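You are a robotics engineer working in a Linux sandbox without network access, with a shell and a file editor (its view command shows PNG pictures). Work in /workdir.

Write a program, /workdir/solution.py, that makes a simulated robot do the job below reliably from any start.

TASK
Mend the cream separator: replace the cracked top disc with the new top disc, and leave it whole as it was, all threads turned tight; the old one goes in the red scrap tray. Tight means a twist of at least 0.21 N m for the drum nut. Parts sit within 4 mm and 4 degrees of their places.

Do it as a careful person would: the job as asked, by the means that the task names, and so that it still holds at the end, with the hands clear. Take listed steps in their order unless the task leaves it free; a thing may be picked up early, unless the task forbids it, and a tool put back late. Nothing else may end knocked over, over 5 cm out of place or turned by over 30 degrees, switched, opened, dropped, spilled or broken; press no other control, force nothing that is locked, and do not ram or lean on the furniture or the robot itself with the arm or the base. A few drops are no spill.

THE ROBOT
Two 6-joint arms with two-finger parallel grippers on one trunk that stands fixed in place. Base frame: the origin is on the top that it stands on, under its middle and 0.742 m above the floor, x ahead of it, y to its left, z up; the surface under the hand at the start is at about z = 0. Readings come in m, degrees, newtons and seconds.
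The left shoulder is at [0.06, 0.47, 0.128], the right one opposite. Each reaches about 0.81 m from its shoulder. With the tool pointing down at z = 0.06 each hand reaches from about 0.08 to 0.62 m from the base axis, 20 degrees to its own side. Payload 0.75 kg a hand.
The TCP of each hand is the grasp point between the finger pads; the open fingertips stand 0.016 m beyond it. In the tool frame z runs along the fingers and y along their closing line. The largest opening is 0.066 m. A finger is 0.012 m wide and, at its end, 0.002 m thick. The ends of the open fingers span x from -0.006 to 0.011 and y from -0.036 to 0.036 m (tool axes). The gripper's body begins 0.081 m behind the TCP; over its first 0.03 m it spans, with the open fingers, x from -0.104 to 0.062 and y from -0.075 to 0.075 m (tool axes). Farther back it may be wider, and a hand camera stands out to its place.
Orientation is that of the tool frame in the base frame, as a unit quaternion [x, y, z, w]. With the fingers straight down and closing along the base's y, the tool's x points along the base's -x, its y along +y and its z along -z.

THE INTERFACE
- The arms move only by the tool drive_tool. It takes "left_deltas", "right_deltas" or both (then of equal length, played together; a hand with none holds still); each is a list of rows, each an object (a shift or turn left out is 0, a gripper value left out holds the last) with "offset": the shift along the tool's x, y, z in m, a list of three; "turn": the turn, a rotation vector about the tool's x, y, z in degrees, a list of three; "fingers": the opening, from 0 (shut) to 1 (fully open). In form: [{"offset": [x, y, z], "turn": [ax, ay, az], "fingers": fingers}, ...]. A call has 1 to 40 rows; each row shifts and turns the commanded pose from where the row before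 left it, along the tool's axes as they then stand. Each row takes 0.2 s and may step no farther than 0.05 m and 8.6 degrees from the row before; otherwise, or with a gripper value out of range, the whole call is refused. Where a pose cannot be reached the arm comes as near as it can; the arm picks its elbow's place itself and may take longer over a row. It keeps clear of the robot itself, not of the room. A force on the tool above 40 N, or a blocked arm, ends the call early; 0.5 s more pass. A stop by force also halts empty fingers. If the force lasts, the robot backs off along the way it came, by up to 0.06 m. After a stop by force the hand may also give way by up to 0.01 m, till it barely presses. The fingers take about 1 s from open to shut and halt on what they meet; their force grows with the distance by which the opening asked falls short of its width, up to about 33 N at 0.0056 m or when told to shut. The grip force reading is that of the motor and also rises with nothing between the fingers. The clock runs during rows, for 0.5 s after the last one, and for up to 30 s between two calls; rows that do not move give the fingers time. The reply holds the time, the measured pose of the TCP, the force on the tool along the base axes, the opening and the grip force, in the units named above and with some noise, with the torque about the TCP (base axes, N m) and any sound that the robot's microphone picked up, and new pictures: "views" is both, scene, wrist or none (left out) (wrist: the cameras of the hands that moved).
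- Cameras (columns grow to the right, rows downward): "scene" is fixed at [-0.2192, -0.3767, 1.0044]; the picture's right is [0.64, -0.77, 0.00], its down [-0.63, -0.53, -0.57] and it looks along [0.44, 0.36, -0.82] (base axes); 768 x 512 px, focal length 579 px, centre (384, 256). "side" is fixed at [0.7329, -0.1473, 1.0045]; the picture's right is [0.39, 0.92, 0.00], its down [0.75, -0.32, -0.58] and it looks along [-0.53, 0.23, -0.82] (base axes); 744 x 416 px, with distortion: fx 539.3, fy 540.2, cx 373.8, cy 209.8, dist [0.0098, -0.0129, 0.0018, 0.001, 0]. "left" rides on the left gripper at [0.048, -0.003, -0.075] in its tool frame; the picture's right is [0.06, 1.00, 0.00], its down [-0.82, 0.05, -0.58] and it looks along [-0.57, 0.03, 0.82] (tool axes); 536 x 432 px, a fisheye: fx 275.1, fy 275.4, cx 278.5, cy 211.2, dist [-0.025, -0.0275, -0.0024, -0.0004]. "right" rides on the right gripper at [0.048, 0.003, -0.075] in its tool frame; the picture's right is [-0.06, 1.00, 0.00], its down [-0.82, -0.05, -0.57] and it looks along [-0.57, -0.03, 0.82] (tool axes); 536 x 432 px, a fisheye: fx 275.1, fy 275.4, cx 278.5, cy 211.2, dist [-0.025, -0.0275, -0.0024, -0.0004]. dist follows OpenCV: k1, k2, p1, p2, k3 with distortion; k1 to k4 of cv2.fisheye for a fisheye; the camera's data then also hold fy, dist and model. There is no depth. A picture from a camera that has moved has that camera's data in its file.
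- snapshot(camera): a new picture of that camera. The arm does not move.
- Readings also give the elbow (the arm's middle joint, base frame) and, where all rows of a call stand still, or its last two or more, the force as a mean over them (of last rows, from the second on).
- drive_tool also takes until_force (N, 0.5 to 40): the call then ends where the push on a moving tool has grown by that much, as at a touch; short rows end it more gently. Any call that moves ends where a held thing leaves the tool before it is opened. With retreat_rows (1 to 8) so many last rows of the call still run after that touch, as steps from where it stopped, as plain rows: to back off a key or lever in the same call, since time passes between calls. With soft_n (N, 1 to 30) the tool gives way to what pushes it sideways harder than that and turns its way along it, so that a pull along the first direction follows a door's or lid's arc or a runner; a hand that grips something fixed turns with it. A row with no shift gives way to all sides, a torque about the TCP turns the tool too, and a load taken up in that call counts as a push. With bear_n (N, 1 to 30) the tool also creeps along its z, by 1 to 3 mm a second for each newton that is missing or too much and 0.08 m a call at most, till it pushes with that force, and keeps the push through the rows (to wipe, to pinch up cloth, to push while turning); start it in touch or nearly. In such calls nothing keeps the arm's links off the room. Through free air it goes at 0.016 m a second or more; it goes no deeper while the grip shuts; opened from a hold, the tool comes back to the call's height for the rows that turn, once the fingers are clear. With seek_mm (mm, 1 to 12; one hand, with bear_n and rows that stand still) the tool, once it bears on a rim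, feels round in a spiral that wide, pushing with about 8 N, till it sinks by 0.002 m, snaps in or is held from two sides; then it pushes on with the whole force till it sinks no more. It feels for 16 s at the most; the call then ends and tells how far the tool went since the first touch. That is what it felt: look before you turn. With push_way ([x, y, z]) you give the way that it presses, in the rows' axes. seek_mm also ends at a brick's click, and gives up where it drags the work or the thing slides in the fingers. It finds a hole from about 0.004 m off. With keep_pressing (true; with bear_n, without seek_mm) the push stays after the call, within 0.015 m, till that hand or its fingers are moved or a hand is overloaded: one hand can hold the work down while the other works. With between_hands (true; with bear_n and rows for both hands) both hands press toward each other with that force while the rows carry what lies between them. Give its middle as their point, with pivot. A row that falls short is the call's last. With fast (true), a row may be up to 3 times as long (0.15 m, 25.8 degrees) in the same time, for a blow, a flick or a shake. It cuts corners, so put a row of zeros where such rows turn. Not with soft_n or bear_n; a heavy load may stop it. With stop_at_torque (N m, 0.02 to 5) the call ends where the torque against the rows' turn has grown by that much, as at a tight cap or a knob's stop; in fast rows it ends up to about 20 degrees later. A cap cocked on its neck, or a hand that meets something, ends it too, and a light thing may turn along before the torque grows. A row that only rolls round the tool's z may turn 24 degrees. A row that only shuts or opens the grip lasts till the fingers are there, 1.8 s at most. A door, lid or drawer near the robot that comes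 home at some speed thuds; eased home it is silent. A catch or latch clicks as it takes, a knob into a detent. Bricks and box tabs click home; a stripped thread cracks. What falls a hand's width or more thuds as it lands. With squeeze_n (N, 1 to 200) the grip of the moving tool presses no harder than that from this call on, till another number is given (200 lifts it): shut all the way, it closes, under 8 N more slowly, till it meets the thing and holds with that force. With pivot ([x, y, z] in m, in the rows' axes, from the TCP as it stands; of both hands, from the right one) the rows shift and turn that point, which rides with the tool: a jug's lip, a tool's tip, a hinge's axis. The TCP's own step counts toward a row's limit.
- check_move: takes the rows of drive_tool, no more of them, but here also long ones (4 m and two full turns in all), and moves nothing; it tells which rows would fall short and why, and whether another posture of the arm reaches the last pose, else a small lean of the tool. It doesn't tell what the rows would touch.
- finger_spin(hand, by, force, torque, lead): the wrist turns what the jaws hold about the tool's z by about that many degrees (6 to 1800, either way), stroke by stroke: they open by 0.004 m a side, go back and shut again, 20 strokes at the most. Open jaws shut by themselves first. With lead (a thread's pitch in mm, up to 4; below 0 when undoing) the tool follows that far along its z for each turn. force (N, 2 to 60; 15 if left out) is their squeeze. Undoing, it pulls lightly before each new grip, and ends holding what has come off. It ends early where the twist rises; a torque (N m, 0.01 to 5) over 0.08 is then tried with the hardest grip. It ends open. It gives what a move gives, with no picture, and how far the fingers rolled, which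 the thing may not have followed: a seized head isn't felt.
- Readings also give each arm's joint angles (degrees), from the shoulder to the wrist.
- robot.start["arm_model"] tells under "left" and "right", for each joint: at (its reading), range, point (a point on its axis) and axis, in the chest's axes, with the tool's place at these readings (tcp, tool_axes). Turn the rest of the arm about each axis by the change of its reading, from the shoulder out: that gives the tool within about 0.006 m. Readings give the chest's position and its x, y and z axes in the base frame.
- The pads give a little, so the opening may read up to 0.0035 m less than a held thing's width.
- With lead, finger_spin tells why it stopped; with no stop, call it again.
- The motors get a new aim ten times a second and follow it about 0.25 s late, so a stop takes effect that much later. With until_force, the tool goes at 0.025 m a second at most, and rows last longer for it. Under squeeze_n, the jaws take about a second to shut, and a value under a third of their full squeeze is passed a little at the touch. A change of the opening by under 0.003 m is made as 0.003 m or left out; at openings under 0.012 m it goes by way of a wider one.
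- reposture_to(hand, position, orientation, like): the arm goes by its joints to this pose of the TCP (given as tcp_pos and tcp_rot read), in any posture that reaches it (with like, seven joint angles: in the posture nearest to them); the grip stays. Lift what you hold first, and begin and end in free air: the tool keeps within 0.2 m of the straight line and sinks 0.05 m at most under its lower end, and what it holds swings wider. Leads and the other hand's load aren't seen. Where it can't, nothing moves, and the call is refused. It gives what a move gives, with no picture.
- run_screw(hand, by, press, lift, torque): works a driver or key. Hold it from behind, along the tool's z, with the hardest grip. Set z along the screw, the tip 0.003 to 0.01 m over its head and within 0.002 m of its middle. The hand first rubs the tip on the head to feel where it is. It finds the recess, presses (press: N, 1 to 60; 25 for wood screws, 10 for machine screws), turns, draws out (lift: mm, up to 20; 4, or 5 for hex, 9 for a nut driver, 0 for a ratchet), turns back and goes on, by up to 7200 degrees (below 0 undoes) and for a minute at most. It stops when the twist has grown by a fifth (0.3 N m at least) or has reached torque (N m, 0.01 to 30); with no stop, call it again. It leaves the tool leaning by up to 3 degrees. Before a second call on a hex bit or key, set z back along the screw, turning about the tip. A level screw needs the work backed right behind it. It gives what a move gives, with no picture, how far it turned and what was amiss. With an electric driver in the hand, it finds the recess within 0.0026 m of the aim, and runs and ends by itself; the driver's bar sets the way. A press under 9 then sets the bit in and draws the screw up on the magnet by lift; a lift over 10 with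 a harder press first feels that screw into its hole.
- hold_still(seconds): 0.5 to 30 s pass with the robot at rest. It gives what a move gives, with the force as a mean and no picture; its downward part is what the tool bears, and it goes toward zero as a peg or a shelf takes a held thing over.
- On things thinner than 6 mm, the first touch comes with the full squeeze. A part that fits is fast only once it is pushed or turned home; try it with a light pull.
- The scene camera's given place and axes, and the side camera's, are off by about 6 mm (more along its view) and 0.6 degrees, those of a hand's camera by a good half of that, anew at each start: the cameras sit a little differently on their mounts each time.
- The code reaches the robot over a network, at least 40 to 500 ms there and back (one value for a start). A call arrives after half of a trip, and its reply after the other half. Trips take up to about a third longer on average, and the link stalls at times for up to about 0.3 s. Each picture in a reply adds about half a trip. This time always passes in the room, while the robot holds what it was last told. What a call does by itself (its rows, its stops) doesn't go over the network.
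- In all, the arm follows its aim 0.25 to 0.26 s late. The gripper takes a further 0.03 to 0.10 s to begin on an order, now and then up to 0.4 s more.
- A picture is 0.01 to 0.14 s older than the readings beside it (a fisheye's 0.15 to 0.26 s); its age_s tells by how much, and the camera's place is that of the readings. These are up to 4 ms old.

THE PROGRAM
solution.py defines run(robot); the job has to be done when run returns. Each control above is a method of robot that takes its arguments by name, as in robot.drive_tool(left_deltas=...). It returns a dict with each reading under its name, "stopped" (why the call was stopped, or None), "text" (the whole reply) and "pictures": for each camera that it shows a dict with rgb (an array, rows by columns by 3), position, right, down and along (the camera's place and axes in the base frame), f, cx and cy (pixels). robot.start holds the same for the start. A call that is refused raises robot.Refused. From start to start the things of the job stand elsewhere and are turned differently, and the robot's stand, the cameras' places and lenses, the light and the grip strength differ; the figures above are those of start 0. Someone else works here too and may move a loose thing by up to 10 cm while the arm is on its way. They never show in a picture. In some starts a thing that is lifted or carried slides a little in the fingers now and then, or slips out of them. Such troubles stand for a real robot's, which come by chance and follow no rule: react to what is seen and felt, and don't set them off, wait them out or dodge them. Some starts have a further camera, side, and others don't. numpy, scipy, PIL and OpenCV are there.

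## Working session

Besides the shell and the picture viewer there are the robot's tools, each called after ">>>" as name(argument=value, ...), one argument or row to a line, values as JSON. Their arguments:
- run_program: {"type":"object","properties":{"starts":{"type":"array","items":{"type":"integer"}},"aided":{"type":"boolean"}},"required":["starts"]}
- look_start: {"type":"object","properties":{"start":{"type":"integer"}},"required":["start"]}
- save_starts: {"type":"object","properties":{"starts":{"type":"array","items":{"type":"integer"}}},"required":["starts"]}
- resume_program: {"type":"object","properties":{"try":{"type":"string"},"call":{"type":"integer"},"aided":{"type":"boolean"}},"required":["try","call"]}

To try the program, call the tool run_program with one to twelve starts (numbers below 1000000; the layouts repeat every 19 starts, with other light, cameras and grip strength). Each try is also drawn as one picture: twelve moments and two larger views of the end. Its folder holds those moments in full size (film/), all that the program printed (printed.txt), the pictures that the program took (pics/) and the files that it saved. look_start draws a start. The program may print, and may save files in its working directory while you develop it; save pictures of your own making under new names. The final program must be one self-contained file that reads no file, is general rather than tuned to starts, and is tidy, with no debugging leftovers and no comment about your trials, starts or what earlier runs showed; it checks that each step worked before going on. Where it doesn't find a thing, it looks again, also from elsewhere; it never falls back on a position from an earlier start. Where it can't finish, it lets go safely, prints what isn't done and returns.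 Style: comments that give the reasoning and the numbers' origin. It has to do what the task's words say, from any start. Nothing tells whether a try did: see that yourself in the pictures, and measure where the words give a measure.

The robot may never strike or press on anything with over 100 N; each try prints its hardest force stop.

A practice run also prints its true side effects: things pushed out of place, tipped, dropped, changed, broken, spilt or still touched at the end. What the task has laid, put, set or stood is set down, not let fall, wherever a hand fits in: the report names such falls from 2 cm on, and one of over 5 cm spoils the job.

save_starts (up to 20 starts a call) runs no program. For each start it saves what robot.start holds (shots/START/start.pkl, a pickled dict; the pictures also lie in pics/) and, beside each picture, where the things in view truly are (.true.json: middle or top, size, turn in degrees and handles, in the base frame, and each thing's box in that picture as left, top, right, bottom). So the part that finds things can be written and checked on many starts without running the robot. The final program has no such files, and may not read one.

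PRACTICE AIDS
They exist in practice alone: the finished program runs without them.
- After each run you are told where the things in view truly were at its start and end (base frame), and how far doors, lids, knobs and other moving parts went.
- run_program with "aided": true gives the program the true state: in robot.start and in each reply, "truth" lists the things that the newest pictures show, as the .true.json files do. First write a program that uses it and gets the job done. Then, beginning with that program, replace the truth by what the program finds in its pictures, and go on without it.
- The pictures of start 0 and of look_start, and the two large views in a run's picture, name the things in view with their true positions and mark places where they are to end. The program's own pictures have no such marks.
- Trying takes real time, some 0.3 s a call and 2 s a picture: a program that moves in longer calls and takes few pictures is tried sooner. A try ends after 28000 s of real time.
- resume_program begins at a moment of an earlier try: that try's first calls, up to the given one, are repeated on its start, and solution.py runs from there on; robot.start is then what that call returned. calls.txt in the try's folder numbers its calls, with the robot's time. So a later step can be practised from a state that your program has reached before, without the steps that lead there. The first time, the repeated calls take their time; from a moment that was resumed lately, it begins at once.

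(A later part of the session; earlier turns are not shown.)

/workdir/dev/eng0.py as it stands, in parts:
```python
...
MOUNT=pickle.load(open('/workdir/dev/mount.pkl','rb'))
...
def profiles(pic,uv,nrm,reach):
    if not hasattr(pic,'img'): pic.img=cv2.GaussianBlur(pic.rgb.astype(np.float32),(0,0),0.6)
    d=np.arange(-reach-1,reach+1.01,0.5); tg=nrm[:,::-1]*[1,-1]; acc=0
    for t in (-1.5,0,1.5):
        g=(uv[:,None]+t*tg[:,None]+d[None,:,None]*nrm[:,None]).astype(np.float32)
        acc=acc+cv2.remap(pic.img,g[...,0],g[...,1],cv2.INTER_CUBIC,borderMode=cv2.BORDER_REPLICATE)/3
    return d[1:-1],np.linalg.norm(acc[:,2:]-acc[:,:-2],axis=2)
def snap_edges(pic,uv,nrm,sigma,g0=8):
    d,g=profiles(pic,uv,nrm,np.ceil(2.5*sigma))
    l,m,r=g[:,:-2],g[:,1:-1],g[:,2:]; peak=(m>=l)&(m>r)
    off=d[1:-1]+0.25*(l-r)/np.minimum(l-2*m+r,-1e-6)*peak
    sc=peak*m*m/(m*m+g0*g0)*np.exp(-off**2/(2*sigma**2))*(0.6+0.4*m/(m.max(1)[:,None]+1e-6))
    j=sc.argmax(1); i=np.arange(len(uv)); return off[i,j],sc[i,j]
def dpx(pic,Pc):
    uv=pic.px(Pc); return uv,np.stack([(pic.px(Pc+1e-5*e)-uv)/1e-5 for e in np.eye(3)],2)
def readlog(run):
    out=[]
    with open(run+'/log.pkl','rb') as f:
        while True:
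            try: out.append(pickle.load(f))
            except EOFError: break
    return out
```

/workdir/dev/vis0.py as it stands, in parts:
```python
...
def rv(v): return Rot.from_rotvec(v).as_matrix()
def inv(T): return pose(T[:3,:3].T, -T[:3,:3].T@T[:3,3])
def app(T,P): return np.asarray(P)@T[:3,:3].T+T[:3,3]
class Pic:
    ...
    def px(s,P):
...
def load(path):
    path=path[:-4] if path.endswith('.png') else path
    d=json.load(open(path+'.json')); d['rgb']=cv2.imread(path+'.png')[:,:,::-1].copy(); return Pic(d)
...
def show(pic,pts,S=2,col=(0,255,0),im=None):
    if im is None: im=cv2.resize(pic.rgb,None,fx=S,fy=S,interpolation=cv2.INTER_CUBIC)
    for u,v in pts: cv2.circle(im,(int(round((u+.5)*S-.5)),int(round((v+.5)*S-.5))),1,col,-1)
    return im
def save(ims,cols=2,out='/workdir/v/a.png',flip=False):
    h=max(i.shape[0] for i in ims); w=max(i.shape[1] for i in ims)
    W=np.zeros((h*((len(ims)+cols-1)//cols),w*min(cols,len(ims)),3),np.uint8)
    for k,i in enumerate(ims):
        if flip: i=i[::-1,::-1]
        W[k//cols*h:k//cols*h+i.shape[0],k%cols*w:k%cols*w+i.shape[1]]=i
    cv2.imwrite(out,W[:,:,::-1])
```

```bash
cd /workdir/dev; cat > fitfinger.py <<'EOF'
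from eng0 import *
import sys
# groups: (side, [(pic, opening)])
groups=[]
for i in sorted(int(d) for d in os.listdir('../shots')):
    s=pickle.load(open(f'../shots/{i}/start.pkl','rb'))
    for side in ('left','right'): groups.append((side,[(Pic(s['pictures'][side]),0.066)],i))
extra={'left':[],'right':[]}
for run in ['003_start0','004_start0','010_start0']:
    for r in readlog('../runs/'+run):
        if r['side'] and r['side'] in r.get('pictures',{}): extra[r['side']].append((Pic(r['pictures'][r['side']]),r[r['side']+'_opening']))
groups[0][1].extend(extra['left']); groups[1][1].extend(extra['right'])
L0=np.array([[[-2.5,0.4,15],[-21,6.3,-45]],[[-1.5,0.2,17.5],[7.5,0.2,17.5]],[[8.6,2.6,15.5],[17,16,-15]]])/1000
L=L0.copy(); mt=np.zeros((len(groups),6))
def pts(L,op):
    P=[];D=[];I=[]
    for sg in (-1,1):
        for k,(a,b) in enumerate(L):
            n=[30,5,20][k]; t=(np.arange(n)+.5)/n
            P.append((a+t[:,None]*(b-a)+[0,op/2,0])*[1,sg,1]); D.append(np.tile((b-a)*[1,sg,1],(n,1))); I.append(np.c_[np.full(n,k),t,np.full(n,sg)])
    return np.vstack(P),np.vstack(D),np.vstack(I)
def cam(g): 
    T=MOUNT[groups[g][0]].copy(); T[:3,:3]=rv(mt[g,3:])@T[:3,:3]; T[:3,3]+=mt[g,:3]; return T
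# coarse start
for g,(side,ps,i) in enumerate(groups):
    pic,op=ps[0]; P,D,I=pts(L,op); T=cam(g); uv,J=dpx(pic,app(inv(T),P)); J=J@T[:3,:3].T
    tg=np.einsum('nij,nj->ni',J,D); tg/=np.linalg.norm(tg,axis=1)[:,None]; n=tg[:,::-1]*[1,-1]
    d,gr=profiles(pic,uv,n,45); sc=gr**2/(gr**2+15**2); A=-np.einsum('ni,nij->nj',n,J)
    G=np.stack(np.meshgrid(*[np.arange(-7,7.1,0.5)/1000]*3),-1).reshape(-1,3)
    idx=np.clip(np.round((G@A.T-d[0])*2).astype(int),0,len(d)-1); tot=sc[np.arange(len(uv)),idx].sum(1); mt[g,:3]=G[tot.argmax()]
for it,sig in enumerate([4,3,3,2,2,1.5,1.5,1,1,1,1,1]):
    N=18+6*len(groups); H=np.zeros((N,N)); b=np.zeros(N); st=[]
    for g,(side,ps,i) in enumerate(groups):
        for pic,op in ps:
            P,D,I=pts(L,op); T=cam(g); uv,J=dpx(pic,app(inv(T),P)); J=J@T[:3,:3].T
            tg=np.einsum('nij,nj->ni',J,D); tg/=np.linalg.norm(tg,axis=1)[:,None]; n=tg[:,::-1]*[1,-1]
            off,w=snap_edges(pic,uv,n,sig,15); a=np.einsum('ni,nij->nj',n,J); A=np.zeros((len(P),N))
            A[:,18+6*g:21+6*g]=-a; A[:,21+6*g:24+6*g]=-np.cross(P-T[:3,3],a)
            for j,(k,t,sg) in enumerate(I):
                k=int(k); A[j,6*k:6*k+3]=a[j]*[1,sg,1]*(1-t); A[j,6*k+3:6*k+6]=a[j]*[1,sg,1]*t
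            w=w/(1+(off/(0.7*sig))**2); st.append((np.sum(w*off**2),w.sum(),len(w)))
            w=w/(1 if len(ps)==1 else 4)
            H+=A.T@(A*w[:,None])/0.5**2; b+=A.T@(w*off)/0.5**2
    pr=np.r_[np.full(18,0.003),np.tile([0.002]*3+[0.004]*3,len(groups))]; x=np.r_[(L-L0).ravel(),mt.ravel()]
    dx=np.linalg.solve(H+np.diag(pr**-2),b-x/pr**2); L+=dx[:18].reshape(3,2,3); mt+=dx[18:].reshape(-1,6)
    st=np.sum(st,0); print(sig,np.sqrt(st[0]/st[1]),st[1]/st[2])
print((L*1000).round(1))
for k in (0,1): print((mt[k::2,:3]*1000).mean(0),(mt[k::2,:3]*1000).std(0),np.degrees(mt[k::2,3:]).mean(0),np.degrees(mt[k::2,3:]).std(0))
print(np.c_[mt[:10,:3]*1000,np.degrees(mt[:10,3:])].round(1))
pickle.dump((L,{(g[2],g[0]):cam(k) for k,g in enumerate(groups)}),open('finger.pkl','wb'))
ims=[]
for g,j in [(0,20),(1,50),(7,0),(10,0)]:
    pic,op=groups[g][1][j]; ims.append(show(pic,pic.px(app(inv(cam(g)),pts(L,op)[0])),1.5))
save(ims)
EOF
time python3 fitfinger.py
```

```text
4 1.2547648158860067 0.6554828182516924
3 0.36862992487872465 0.8067814173731702
3 0.3057766715180149 0.8162161446092969
2 0.22693177575432777 0.8061146215880818
2 0.2197673766303316 0.8072719075529458
1.5 0.19226672214026336 0.7953590264472452
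1.5 0.1914955702481114 0.7954784235002795
1 0.16702072398296408 0.7676979946294523
1 0.1663862526728327 0.7680926910953959
1 0.1667397214166428 0.7678171161176434
1 0.16671339554139916 0.7678120387594551
1 0.16671169239884323 0.7677780173762765
[[[ -1.2   0.1  14.5]
  [-22.8   6.1 -44.4]]

 [[ -1.5  -0.1  15.1]
  [  7.5  -0.   15.2]]

 [[  8.9   1.9  15.3]
  [ 15.1  15.5 -15.6]]]
[-0.6976  0.2774  0.739 ] [2.5149 1.4964 3.7713] [-0.1158  0.027  -0.0589] [0.1767 0.1062 0.1214]
[ 0.7451  0.5769 -0.6138] [2.5298 1.5013 3.5761] [ 0.0699 -0.026   0.1471] [0.1899 0.139  0.1927]
[[-1.1 -2.  -0.2 -0.4  0.1 -0.1]
 [ 0.7 -2.1 -2.1  0.3 -0.   0.4]
 [ 0.7  2.2 -2.  -0.1  0.2 -0.2]
 [ 0.5  1.   1.2  0.1 -0.1 -0.1]
 [ 2.3  1.3  6.  -0.3  0.1 -0.1]
 [-3.6  2.1  2.4 -0.4  0.   0.4]
 [ 1.   0.4 -2.   0.1  0.1 -0.2]
 [ 4.1  2.  -7.3 -0.2 -0.3  0.4]
 [ 0.6  0.7 -1.1 -0.3  0.1  0. ]
 [-1.3 -1.8  0.8  0.1 -0.1  0.5]]
real	0m4.926s
user	0m8.583s
sys	0m0.603s
```

View /workdir/v/a.png

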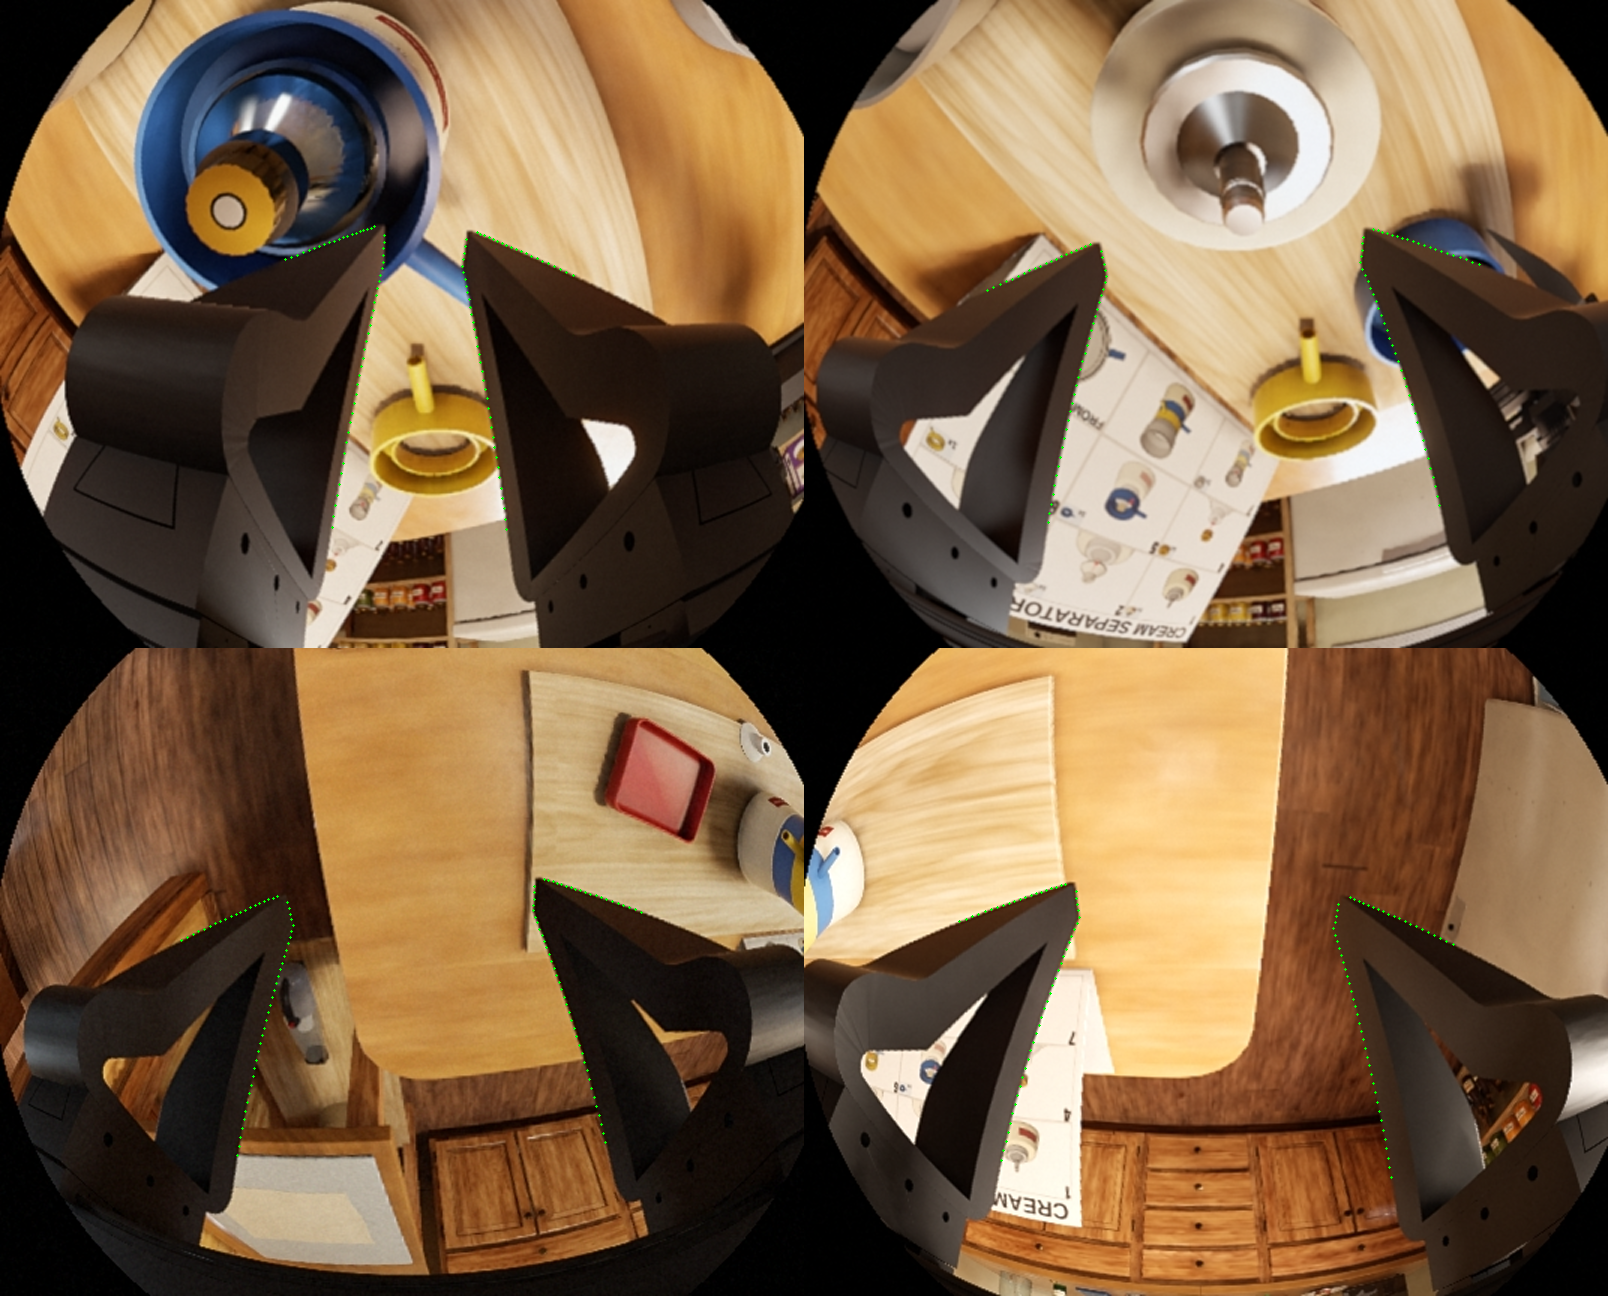

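```bash
cd /workdir; ls; ls dev runs; cat dev/base1.py; cat dev/vis0.py; cat dev/eng0.py
```

```text
dev
pics
runs
shots
solution.py
start0
v
dev:
base0.py
base1.py
e1.py
e2.py
e3.py
e4.py
e5.py
e6.py
e7.py
e8.py
e9.py
eng0.py
finger.pkl
fitfinger.py
mont.py
mount.pkl
ortho.py
vis0.py

runs:
002_start0
003_start0
004_start0
005_start0
006_start0
007_start0
008_start0
009_start0
010_start0
import numpy as np, cv2, time, os, pickle
from scipy.spatial.transform import Rotation as Rot
np.set_printoptions(precision=4, suppress=True, linewidth=200)
def down(yaw=0.0, pitch=0.0, roll=0.0):
    return Rot.from_euler('z', yaw, degrees=True) * Rot.from_euler('y', -pitch, degrees=True) * Rot.from_euler('x', roll, degrees=True) * Rot.from_quat([0, 1, 0, 0])
def pol(r, a, z=0): return np.array([r*np.cos(np.radians(a)), r*np.sin(np.radians(a)), z])
LOG=[]
def tr(r):
    return '; '.join('%s %s y%s t%s'%(t['name'],t['centre'],t['yaw'],t['tilt']) for t in r.get('truth',[]) if 'centre' in t and not any(k in t['name'] for k in ('leaflet','board','tray')))
class Arm:
    def __init__(s, robot, side):
        s.robot, s.side = robot, side
        s.take(robot.start)
        s.cp, s.cR = s.p.copy(), s.R
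    def take(s, r):
        s.r = r
        s.p = np.array(r[s.side + '_tcp_pos']); s.R = Rot.from_quat(r[s.side + '_tcp_rot'])
        s.q = np.array(r[s.side + '_joint angles']); s.F = np.array(r[s.side + '_wrist_force']); s.T = np.array(r[s.side + '_wrist_torque'])
        s.opening = r[s.side + '_opening']; s.gf=r[s.side+'_grasp_force']
        LOG.append(dict(r, side=s.side)); pickle.dump(LOG[-1], open('log.pkl','ab'))
        return r
    def rows(s, p, R, step=0.03, ang=7.0, fingers=None):
        n = int(max(1, np.ceil(np.linalg.norm(p - s.cp) / step), np.ceil(np.degrees((s.cR.inv() * R).magnitude()) / ang)))
        dp = (p - s.cp) / n; dr = (s.cR.inv() * R).as_rotvec() / n
        out = []; cur = s.cR
        for i in range(n):
            row = dict(offset=[float(v) for v in cur.inv().apply(dp)], turn=[float(v) for v in np.degrees(dr)])
            if fingers is not None: row['fingers'] = fingers
            out.append(row); cur = cur * Rot.from_rotvec(dr)
        return out
    def extra(s, r):
        return [l for l in r['text'].split('\n') if not l.startswith(('clock','left_','right_','chest','right joints','left joints'))]
    def say(s, what, p=None, R=None):
        p = s.cp if p is None else p; R = s.cR if R is None else R; r=s.r
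        print('%d %.0fs'%(len(LOG),r['clock']), s.side[0], what, p.round(3), 'err', ((s.p - p) * 1000).round(1), np.degrees((s.R * R.inv()).as_rotvec()).round(1), 'F', s.F, 'T', s.T, 'op', s.opening, s.gf, r['stopped'] or '', s.extra(r) or '')
    def go(s, p, R=None, step=0.03, ang=7.0, fingers=None, still=0, quiet=False, **kw):
        p = np.array(p, float); R = s.cR if R is None else R
        rows = s.rows(p, R, step, ang, fingers) + [{} if fingers is None else {'fingers': fingers}] * still
        for i in range(0, len(rows), 40):
            r = s.take(s.robot.drive_tool(**{s.side + '_deltas': rows[i:i + 40]}, **kw))
        s.cp, s.cR = p, R
        if not quiet: s.say('go')
        if r['stopped']: s.cp, s.cR = s.p.copy(), s.R
        return r
    def to(s, p, R=None, n=3, tol=0.001, views='none', **kw):
        """closed loop on the readings"""
        p = np.array(p, float); R = s.R if R is None else R
        s.go(p, R, still=1, quiet=True, **kw)
        for i in range(n):
            if np.linalg.norm(s.p-p)<tol and (s.R*R.inv()).magnitude()<0.008: break
            s.go(s.cp+(p-s.p), R*s.R.inv()*s.cR, still=1, quiet=True)
        if views!='none': s.go(s.cp, still=1, views=views, quiet=True)
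        s.say('to%d'%i, p, R)
        if views!='none': print('    ', tr(s.r))
        return s.r
    def by(s, d, **kw): return s.go(s.cp+np.array(d), **kw)
    def grip(s, f, **kw):
        r=s.take(s.robot.drive_tool(**{s.side + '_deltas': [{'fingers':f},{},{}]}, **kw)); s.say('grip'); return r
def snap(robot,*cams):
    for c in cams:
        r=robot.snapshot(camera=c); pickle.dump(dict(r,side=None), open('log.pkl','ab'))
    print('    ', tr(r))
import numpy as np, cv2, json
from scipy.spatial.transform import Rotation as Rot
from scipy.optimize import least_squares
np.set_printoptions(precision=4, suppress=True, linewidth=200)
def pose(R=None, p=(0,0,0)):
    T=np.eye(4); T[:3,3]=p
    if R is not None: T[:3,:3]=R
    return T
def rv(v): return Rot.from_rotvec(v).as_matrix()
def inv(T): return pose(T[:3,:3].T, -T[:3,:3].T@T[:3,3])
def app(T,P): return np.asarray(P)@T[:3,:3].T+T[:3,3]
class Pic:
    def __init__(s,d):
        s.rgb=d['rgb']; R=np.array([d['right'],d['down'],d['along']],float).T
        u,_,vt=np.linalg.svd(R); s.T=pose(u@vt,d['position'])
        s.f=np.array([d['f'],d.get('fy',d['f'])]); s.c=np.array([d['cx'],d['cy']])-0.5
        s.model=d.get('model'); s.k=np.array(d.get('dist',[0]*5),float)
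    def px(s,P):
        P=np.atleast_2d(P)
        if s.model=='fisheye':
            r=np.hypot(P[:,0],P[:,1])+1e-12; t=np.arctan2(r,P[:,2]); t=np.minimum(t,1.35); t2=t*t; k=s.k
            xy=P[:,:2]*(t*(1+t2*(k[0]+t2*(k[1]+t2*(k[2]+t2*k[3]))))/r)[:,None]
        else:
            x,y=(P[:,:2]/np.maximum(P[:,2:],1e-3)).T; r2=x*x+y*y; k=s.k
            g=1+r2*(k[0]+r2*(k[1]+r2*k[4]))
            xy=np.c_[x*g+2*k[2]*x*y+k[3]*(r2+2*x*x), y*g+k[2]*(r2+2*y*y)+2*k[3]*x*y]
        return xy*s.f+s.c
    def ray(s,uv):
        uv=np.atleast_2d(np.array(uv,float)); K=np.array([[s.f[0],0,s.c[0]],[0,s.f[1],s.c[1]],[0,0,1]])
        xy=(cv2.fisheye.undistortPoints(uv[:,None],K,s.k[:4]) if s.model=='fisheye' else cv2.undistortPoints(uv[:,None],K,s.k))[:,0]
        d=np.c_[xy,np.ones(len(xy))]; return d/np.linalg.norm(d,axis=1)[:,None]
def load(path):
    path=path[:-4] if path.endswith('.png') else path
    d=json.load(open(path+'.json')); d['rgb']=cv2.imread(path+'.png')[:,:,::-1].copy(); return Pic(d)
def circ(r,z,n=90,c=(0,0)):
    a=np.linspace(0,2*np.pi,n,endpoint=False); return np.c_[c[0]+r*np.cos(a),c[1]+r*np.sin(a),np.full(n,z)]
def show(pic,pts,S=2,col=(0,255,0),im=None):
    if im is None: im=cv2.resize(pic.rgb,None,fx=S,fy=S,interpolation=cv2.INTER_CUBIC)
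    for u,v in pts: cv2.circle(im,(int(round((u+.5)*S-.5)),int(round((v+.5)*S-.5))),1,col,-1)
    return im
def save(ims,cols=2,out='/workdir/v/a.png',flip=False):
    h=max(i.shape[0] for i in ims); w=max(i.shape[1] for i in ims)
    W=np.zeros((h*((len(ims)+cols-1)//cols),w*min(cols,len(ims)),3),np.uint8)
    for k,i in enumerate(ims):
        if flip: i=i[::-1,::-1]
        W[k//cols*h:k//cols*h+i.shape[0],k%cols*w:k%cols*w+i.shape[1]]=i
    cv2.imwrite(out,W[:,:,::-1])
"""dev engine for geometry fitting"""
from vis0 import *
import pickle, glob, os
MOUNT=pickle.load(open('/workdir/dev/mount.pkl','rb'))
class Body:
    def __init__(s,outline,frame=np.eye(4)):
        o=np.array(outline,float); s.v=o[:,:2]/1000; s.w=o[:,2]; s.sw=o[:,3] if o.shape[1]>3 else np.ones(len(o)); s.frame=frame.copy()
    def contour(s,eye,step):
        P,D,W,V=[],[],[],[]
        v=s.v; d=np.diff(v,axis=0); n=np.c_[d[:,1],-d[:,0]]/np.linalg.norm(d,axis=1)[:,None]
        for i in np.nonzero(s.w)[0]:
            k=int(np.clip(6.3*v[i,0]/step,10,150)); a=np.arange(k)*2*np.pi/k; c,sn=np.cos(a),np.sin(a)
            m=n[max(i-1,0)]+n[min(i,len(n)-1)]; m/=np.linalg.norm(m)
            P.append(np.c_[v[i,0]*c,v[i,0]*sn,np.full(k,v[i,1])]); D.append(np.c_[-sn,c,0*a]); W.append(np.full(k,s.w[i])); V.append(np.c_[np.full(k,i),0*a,m[0]*c,m[0]*sn,0*a+m[1]])
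        rho,phi=np.hypot(eye[0],eye[1]),np.arctan2(eye[1],eye[0])
        for i in range(len(d)):
            if n[i,0]<0.05 or not s.sw[i]: continue
            c=(n[i,0]*v[i,0]-n[i,1]*(eye[2]-v[i,1]))/(n[i,0]*rho+1e-12); k=int(np.linalg.norm(d[i])/step)
            if abs(c)>0.97 or k<1: continue
            t=(np.arange(k)+.5)/k; rz=v[i]+t[:,None]*d[i]
            for a in (phi+np.arccos(c),phi-np.arccos(c)):
                c_,sn=np.cos(a),np.sin(a)
                P.append(np.c_[rz[:,0]*c_,rz[:,0]*sn,rz[:,1]]); e=d[i]/np.linalg.norm(d[i]); D.append(np.tile([e[0]*c_,e[0]*sn,e[1]],(k,1))); W.append(np.full(k,s.sw[i])); V.append(np.c_[np.full(k,i),t,np.tile([n[i,0]*c_,n[i,0]*sn,n[i,1]],(k,1))])
        if not P: return np.zeros((0,3)),np.zeros((0,3)),np.zeros(0),np.zeros((0,5))
        return np.vstack(P),np.vstack(D),np.concatenate(W),np.vstack(V)
    def hides(s,P,eye):
        r0,z0=s.v[:-1].T; dr,dz=np.diff(s.v,axis=0).T; dz=np.where(np.abs(dz)<2e-5,2e-5,dz); k=dr/dz
        E=eye-P; A=r0+k*(P[:,2:]-z0); B=k*E[:,2:]
        a=(E[:,:2]**2).sum(1)[:,None]-B*B; b=(P[:,:2]*E[:,:2]).sum(1)[:,None]-A*B; c=(P[:,:2]**2).sum(1)[:,None]-A*A
        disc=b*b-a*c; root=np.sqrt(np.maximum(disc,0)); hit=np.zeros(len(P),bool)
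        for sg in (-1,1):
            t=(-b+sg*root)/a; u=(P[:,2:]+t*E[:,2:]-z0)/dz
            hit|=((disc>0)&(t>0)&(t<1)&(u>=0)&(u<=1)).any(1)
        return hit
def profiles(pic,uv,nrm,reach):
    if not hasattr(pic,'img'): pic.img=cv2.GaussianBlur(pic.rgb.astype(np.float32),(0,0),0.6)
    d=np.arange(-reach-1,reach+1.01,0.5); tg=nrm[:,::-1]*[1,-1]; acc=0
    for t in (-1.5,0,1.5):
        g=(uv[:,None]+t*tg[:,None]+d[None,:,None]*nrm[:,None]).astype(np.float32)
        acc=acc+cv2.remap(pic.img,g[...,0],g[...,1],cv2.INTER_CUBIC,borderMode=cv2.BORDER_REPLICATE)/3
    return d[1:-1],np.linalg.norm(acc[:,2:]-acc[:,:-2],axis=2)
def snap_edges(pic,uv,nrm,sigma,g0=8):
    d,g=profiles(pic,uv,nrm,np.ceil(2.5*sigma))
    l,m,r=g[:,:-2],g[:,1:-1],g[:,2:]; peak=(m>=l)&(m>r)
    off=d[1:-1]+0.25*(l-r)/np.minimum(l-2*m+r,-1e-6)*peak
    sc=peak*m*m/(m*m+g0*g0)*np.exp(-off**2/(2*sigma**2))*(0.6+0.4*m/(m.max(1)[:,None]+1e-6))
    j=sc.argmax(1); i=np.arange(len(uv)); return off[i,j],sc[i,j]
def dpx(pic,Pc):
    uv=pic.px(Pc); return uv,np.stack([(pic.px(Pc+1e-5*e)-uv)/1e-5 for e in np.eye(3)],2)
def readlog(run):
    out=[]
    with open(run+'/log.pkl','rb') as f:
        while True:
            try: out.append(pickle.load(f))
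            except EOFError: break
    return out
```

```bash
cd /workdir; cat dev/fitfinger.py; cat dev/mont.py; cat dev/e9.py; ls shots/0 shots/0/pics; cat shots/0/pics/*scene*.true.json | head -150
```

```text
from eng0 import *
import sys
# groups: (side, [(pic, opening)])
groups=[]
for i in sorted(int(d) for d in os.listdir('../shots')):
    s=pickle.load(open(f'../shots/{i}/start.pkl','rb'))
    for side in ('left','right'): groups.append((side,[(Pic(s['pictures'][side]),0.066)],i))
extra={'left':[],'right':[]}
for run in ['003_start0','004_start0','010_start0']:
    for r in readlog('../runs/'+run):
        if r['side'] and r['side'] in r.get('pictures',{}): extra[r['side']].append((Pic(r['pictures'][r['side']]),r[r['side']+'_opening']))
groups[0][1].extend(extra['left']); groups[1][1].extend(extra['right'])
L0=np.array([[[-2.5,0.4,15],[-21,6.3,-45]],[[-1.5,0.2,17.5],[7.5,0.2,17.5]],[[8.6,2.6,15.5],[17,16,-15]]])/1000
L=L0.copy(); mt=np.zeros((len(groups),6))
def pts(L,op):
    P=[];D=[];I=[]
    for sg in (-1,1):
        for k,(a,b) in enumerate(L):
            n=[30,5,20][k]; t=(np.arange(n)+.5)/n
            P.append((a+t[:,None]*(b-a)+[0,op/2,0])*[1,sg,1]); D.append(np.tile((b-a)*[1,sg,1],(n,1))); I.append(np.c_[np.full(n,k),t,np.full(n,sg)])
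    return np.vstack(P),np.vstack(D),np.vstack(I)
def cam(g): 
    T=MOUNT[groups[g][0]].copy(); T[:3,:3]=rv(mt[g,3:])@T[:3,:3]; T[:3,3]+=mt[g,:3]; return T
# coarse start
for g,(side,ps,i) in enumerate(groups):
    pic,op=ps[0]; P,D,I=pts(L,op); T=cam(g); uv,J=dpx(pic,app(inv(T),P)); J=J@T[:3,:3].T
    tg=np.einsum('nij,nj->ni',J,D); tg/=np.linalg.norm(tg,axis=1)[:,None]; n=tg[:,::-1]*[1,-1]
    d,gr=profiles(pic,uv,n,45); sc=gr**2/(gr**2+15**2); A=-np.einsum('ni,nij->nj',n,J)
    G=np.stack(np.meshgrid(*[np.arange(-7,7.1,0.5)/1000]*3),-1).reshape(-1,3)
    idx=np.clip(np.round((G@A.T-d[0])*2).astype(int),0,len(d)-1); tot=sc[np.arange(len(uv)),idx].sum(1); mt[g,:3]=G[tot.argmax()]
for it,sig in enumerate([4,3,3,2,2,1.5,1.5,1,1,1,1,1]):
    N=18+6*len(groups); H=np.zeros((N,N)); b=np.zeros(N); st=[]
    for g,(side,ps,i) in enumerate(groups):
        for pic,op in ps:
            P,D,I=pts(L,op); T=cam(g); uv,J=dpx(pic,app(inv(T),P)); J=J@T[:3,:3].T
            tg=np.einsum('nij,nj->ni',J,D); tg/=np.linalg.norm(tg,axis=1)[:,None]; n=tg[:,::-1]*[1,-1]
            off,w=snap_edges(pic,uv,n,sig,15); a=np.einsum('ni,nij->nj',n,J); A=np.zeros((len(P),N))
            A[:,18+6*g:21+6*g]=-a; A[:,21+6*g:24+6*g]=-np.cross(P-T[:3,3],a)
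            for j,(k,t,sg) in enumerate(I):
                k=int(k); A[j,6*k:6*k+3]=a[j]*[1,sg,1]*(1-t); A[j,6*k+3:6*k+6]=a[j]*[1,sg,1]*t
            w=w/(1+(off/(0.7*sig))**2); st.append((np.sum(w*off**2),w.sum(),len(w)))
            w=w/(1 if len(ps)==1 else 4)
            H+=A.T@(A*w[:,None])/0.5**2; b+=A.T@(w*off)/0.5**2
    pr=np.r_[np.full(18,0.003),np.tile([0.002]*3+[0.004]*3,len(groups))]; x=np.r_[(L-L0).ravel(),mt.ravel()]
    dx=np.linalg.solve(H+np.diag(pr**-2),b-x/pr**2); L+=dx[:18].reshape(3,2,3); mt+=dx[18:].reshape(-1,6)
    st=np.sum(st,0); print(sig,np.sqrt(st[0]/st[1]),st[1]/st[2])
print((L*1000).round(1))
for k in (0,1): print((mt[k::2,:3]*1000).mean(0),(mt[k::2,:3]*1000).std(0),np.degrees(mt[k::2,3:]).mean(0),np.degrees(mt[k::2,3:]).std(0))
print(np.c_[mt[:10,:3]*1000,np.degrees(mt[:10,3:])].round(1))
pickle.dump((L,{(g[2],g[0]):cam(k) for k,g in enumerate(groups)}),open('finger.pkl','wb'))
ims=[]
for g,j in [(0,20),(1,50),(7,0),(10,0)]:
    pic,op=groups[g][1][j]; ims.append(show(pic,pic.px(app(inv(cam(g)),pts(L,op)[0])),1.5))
save(ims)
import sys
from PIL import Image, ImageDraw
def mont(files, out, cols=3, scale=1.0, rot=False, crop=None):
    ims=[]
    for f in files:
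        im=Image.open(f).convert('RGB')
        if crop: im=im.crop(crop)
        if rot: im=im.rotate(180)
        im=im.resize((int(im.width*scale),int(im.height*scale)),Image.LANCZOS)
        ImageDraw.Draw(im).text((3,3),f.split('/')[-1][:-4],fill=(0,255,0))
        ims.append(im)
    w=max(i.width for i in ims); h=max(i.height for i in ims)
    W=Image.new('RGB',(w*min(cols,len(ims)),h*((len(ims)+cols-1)//cols)))
    for k,im in enumerate(ims): W.paste(im,((k%cols)*w,(k//cols)*h))
    W.save(out)
if __name__=='__main__':
    import argparse
    a=argparse.ArgumentParser(); a.add_argument('files',nargs='+'); a.add_argument('-o',default='/workdir/v/a.png'); a.add_argument('-c',type=int,default=3); a.add_argument('-s',type=float,default=1); a.add_argument('-r',action='store_true'); a.add_argument('--crop',default=None)
    a=a.parse_args(); mont(a.files,a.o,a.c,a.s,a.r,tuple(map(int,a.crop.split(','))) if a.crop else None)
def nut(r): return [(t['name'][-4:],t['centre'],t['yaw'],t['tilt'],t['size']) for t in r['truth'] if 'drum' in t['name'] or 'crack' in t['name']]
def run(robot):
    L, R = Arm(robot, 'left'), Arm(robot, 'right')
    C = np.array([0.305, -0.006, 0])
    R.go(R.cp, R.cR*Rot.from_euler('z',150,degrees=True), views='wrist')
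    R.to(C+[0,0,0.19],down(62),views='wrist')
    R.to(C+[0,0,0.18],down(62),views='wrist')
    snap(robot,'left')
    R.to([0.19,-0.18,0.19],down(66))
    R.to([0.19,-0.18,0.05],down(66),views='wrist')
    R.by([0,0,-0.03],step=0.004,until_force=4,views='wrist'); print(nut(R.r))
    R.grip(0.7,views='wrist')
    R.by([0,0,0.05],step=0.01,views='wrist')
    R.by([0,0,0.10])
    R.to(C+[0,0,0.185],down(62,10),views='wrist',fingers=1)
    R.to(C+[0,0,0.146],down(62,10),views='wrist',fingers=0.8,step=0.01)
    snap(robot,'left')
    R.grip(0,views='wrist')
    R.by([0,0,0.02],step=0.004,still=2,views='wrist'); snap(robot,'left'); print(nut(R.r))
    R.by([0,0,0.02],step=0.004,still=2,views='wrist'); snap(robot,'left'); print(nut(R.r))
    R.by([0,0,0.025],step=0.004,still=2,views='wrist'); snap(robot,'left'); print(nut(R.r))
    R.to([0.26,-0.17,0.2],down(62,10))
    R.to([0.26,-0.17,0.075],down(62,10),views='wrist')
    R.by([0,0,-0.03],step=0.004,until_force=4,views='wrist'); print(nut(R.r))
    R.grip(0.9,views='wrist')
    R.by([0,0,0.05],step=0.01,views='wrist')
    R.by([0,0,0.08])
    R.to(C+[0,0,0.185],down(62,10),views='wrist',fingers=1)
    print(R.r['truth'])
    R.to(C+[0,0,0.140],down(62,10),views='wrist',fingers=0.7,step=0.01)
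    snap(robot,'left')
    R.grip(0,views='wrist')
    R.by([0,0,0.02],step=0.004,still=2,views='wrist'); snap(robot,'left'); print(nut(R.r))
    R.by([0,0,0.02],step=0.004,still=2,views='wrist'); snap(robot,'left'); print(nut(R.r))
    R.by([0,0,0.025],step=0.004,still=2,views='wrist'); snap(robot,'left'); print(nut(R.r))
    R.to([0.22,-0.3,0.2],down(50,10),views='wrist')
    R.to([0.22,-0.3,0.07],down(50,10),views='wrist')
    R.by([0,0,-0.03],step=0.004,until_force=4,views='wrist'); print(nut(R.r))
    R.grip(0.7,views='wrist')
    R.by([0,0,0.05],step=0.01,views='wrist')
    R.by([0,0,0.09])
    R.to(C+[0,0,0.185],down(62,10),views='wrist',fingers=1)
    R.to(C+[-0.02,-0.04,0.17],down(62,25),views='wrist')
    snap(robot,'left','scene','side')
shots/0:
pics
start.pkl

shots/0/pics:
000_left.json
000_left.png
000_left.true.json
000_right.json
000_right.png
000_right.true.json
000_scene.json
000_scene.png
000_scene.true.json
000_side.json
000_side.png
000_side.true.json
{"time_s": 0.0, "things": [{"name": "new top disc", "centre": [0.127, -0.126, 0.024], "size": [0.058, 0.055, 0.033], "yaw": 156.0, "tilt": 16, "foot_top_z": [-0.003, 0.05], "box": [388, 355, 419, 388]}, {"name": "skim milk spout", "centre": [0.296, 0.019, 0.102], "size": [0.179, 0.127, 0.04], "yaw": 110.0, "tilt": 0, "foot_top_z": [0.082, 0.122], "box": [355, 231, 446, 281]}, {"name": "cream spout", "centre": [0.296, -0.029, 0.139], "size": [0.179, 0.127, 0.047], "yaw": -110.0, "tilt": 0, "foot_top_z": [0.115, 0.162], "box": [379, 236, 451, 286]}, {"name": "milk bowl", "centre": [0.305, -0.005, 0.193], "size": [0.152, 0.152, 0.075], "yaw": -90.0, "tilt": 0, "foot_top_z": [0.155, 0.23], "box": [370, 170, 460, 256]}, {"name": "scrap", "top": [0.22, -0.3, 0.016], "size": [0.119, 0.104], "yaw": -90.0}, {"name":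 "red scrap tray", "centre": [0.22, -0.3, 0.026], "size": [0.125, 0.11, 0.028], "yaw": -90.0, "tilt": 0, "foot_top_z": [0.012, 0.04], "box": [468, 347, 560, 436]}, {"name": "separator base", "centre": [0.305, -0.005, 0.084], "size": [0.148, 0.148, 0.144], "yaw": -90.0, "tilt": 0, "foot_top_z": [0.012, 0.156], "box": [374, 251, 448, 304]}, {"name": "separator board", "centre": [0.305, -0.005, 0.006], "size": [0.76, 0.32, 0.012], "yaw": -90.0, "tilt": 0, "foot_top_z": [0.0, 0.012], "box": [226, 144, 603, 459]}, {"name": "separator leaflet", "centre": [0.575, 0.215, 0.133], "size": [0.42, 0.193, 0.265], "yaw": -90.0, "tilt": 0, "foot_top_z": [0.0, 0.265], "box": [316, 7, 517, 221]}]}
```

```bash
cd /workdir; python3 dev/mont.py shots/0/pics/000_scene.png shots/0/pics/000_side.png shots/3/pics/000_scene.png shots/18/pics/000_scene.png -c 2 -s 1.1; ls runs/010_start0 runs/010_start0/pics | head -80; ls runs/003_start0/pics runs/004_start0/pics
```

```text
runs/010_start0:
calls.txt
film
film.png
log.pkl
pics
printed.txt
solution.py

runs/010_start0/pics:
268_left.json
268_left.png
269_right.json
269_right.png
272_right.json
272_right.png
277_right.json
277_right.png
279_left.json
279_left.png
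286_right.json
286_right.png
287_right.json
287_right.png
288_right.json
288_right.png
289_right.json
289_right.png
296_right.json
296_right.png
299_right.json
299_right.png
300_left.json
300_left.png
301_right.json
301_right.png
302_right.json
302_right.png
303_left.json
303_left.png
304_right.json
304_right.png
305_left.json
305_left.png
306_right.json
306_right.png
307_left.json
307_left.png
313_right.json
313_right.png
314_right.json
314_right.png
315_right.json
315_right.png
316_right.json
316_right.png
322_right.json
322_right.png
328_right.json
328_right.png
329_left.json
329_left.png
330_right.json
330_right.png
331_right.json
331_right.png
332_left.json
332_left.png
333_right.json
333_right.png
334_left.json
334_left.png
335_right.json
335_right.png
336_left.json
336_left.png
339_right.json
339_right.png
345_right.json
345_right.png
runs/003_start0/pics:
000_left.json
000_left.png
000_right.json
000_right.png
000_scene.json
000_scene.png
000_side.json
000_side.png
003_left.json
003_left.png
007_left.json
007_left.png
012_left.json
012_left.png
018_left.json
018_left.png
022_right.json
022_right.png
022_scene.json
022_scene.png
025_right.json
025_right.png
031_right.json
031_right.png
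033_left.json
033_left.png
034_right.json
034_right.png
035_left.json
035_left.png
036_right.json
036_right.png
037_left.json
037_left.png
039_right.json
039_right.png
039_scene.json
039_scene.png
040_left.json
040_left.png
041_right.json
041_right.png
041_scene.json
041_scene.png
044_left.json
044_left.png
050_left.json
050_left.png
055_left.json
055_left.png
056_right.json
056_right.png
056_scene.json
056_scene.png
057_right.json
057_right.png
057_scene.json
057_scene.png
059_right.json
059_right.png
059_scene.json
059_scene.png
060_right.json
060_right.png
060_scene.json
060_scene.png

runs/004_start0/pics:
065_right.json
065_right.png
065_scene.json
065_scene.png
075_right.json
075_right.png
081_left.json
081_left.png
086_left.json
086_left.png
092_left.json
092_left.png
093_right.json
093_right.png
094_left.json
094_left.png
096_right.json
096_right.png
097_left.json
097_left.png
098_right.json
098_right.png
099_left.json
099_left.png
099_scene.json
099_scene.png
100_right.json
100_right.png
101_left.json
101_left.png
101_scene.json
101_scene.png
106_right.json
106_right.png
112_right.json
112_right.png
116_right.json
116_right.png
117_left.json
117_left.png
117_scene.json
117_scene.png
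118_left.json
118_left.png
118_scene.json
118_scene.png
119_left.json
119_left.png
119_scene.json
119_scene.png
120_left.json
120_left.png
120_scene.json
120_scene.png
124_left.json
124_left.png
130_left.json
130_left.png
133_left.json
133_left.png
135_left.json
135_left.png
136_right.json
136_right.png
137_left.json
137_left.png
138_right.json
138_right.png
139_left.json
139_left.png
139_scene.json
139_scene.png
140_right.json
140_right.png
141_left.json
141_left.png
141_scene.json
141_scene.png
142_left.json
142_left.png
142_scene.json
142_scene.png
143_left.json
143_left.png
143_scene.json
143_scene.png
144_left.json
144_left.png
144_scene.json
144_scene.png
145_left.json
145_left.png
145_scene.json
145_scene.png
151_right.json
151_right.png
157_right.json
157_right.png
162_right.json
162_right.png
168_right.json
168_right.png
174_left.json
174_left.png
```

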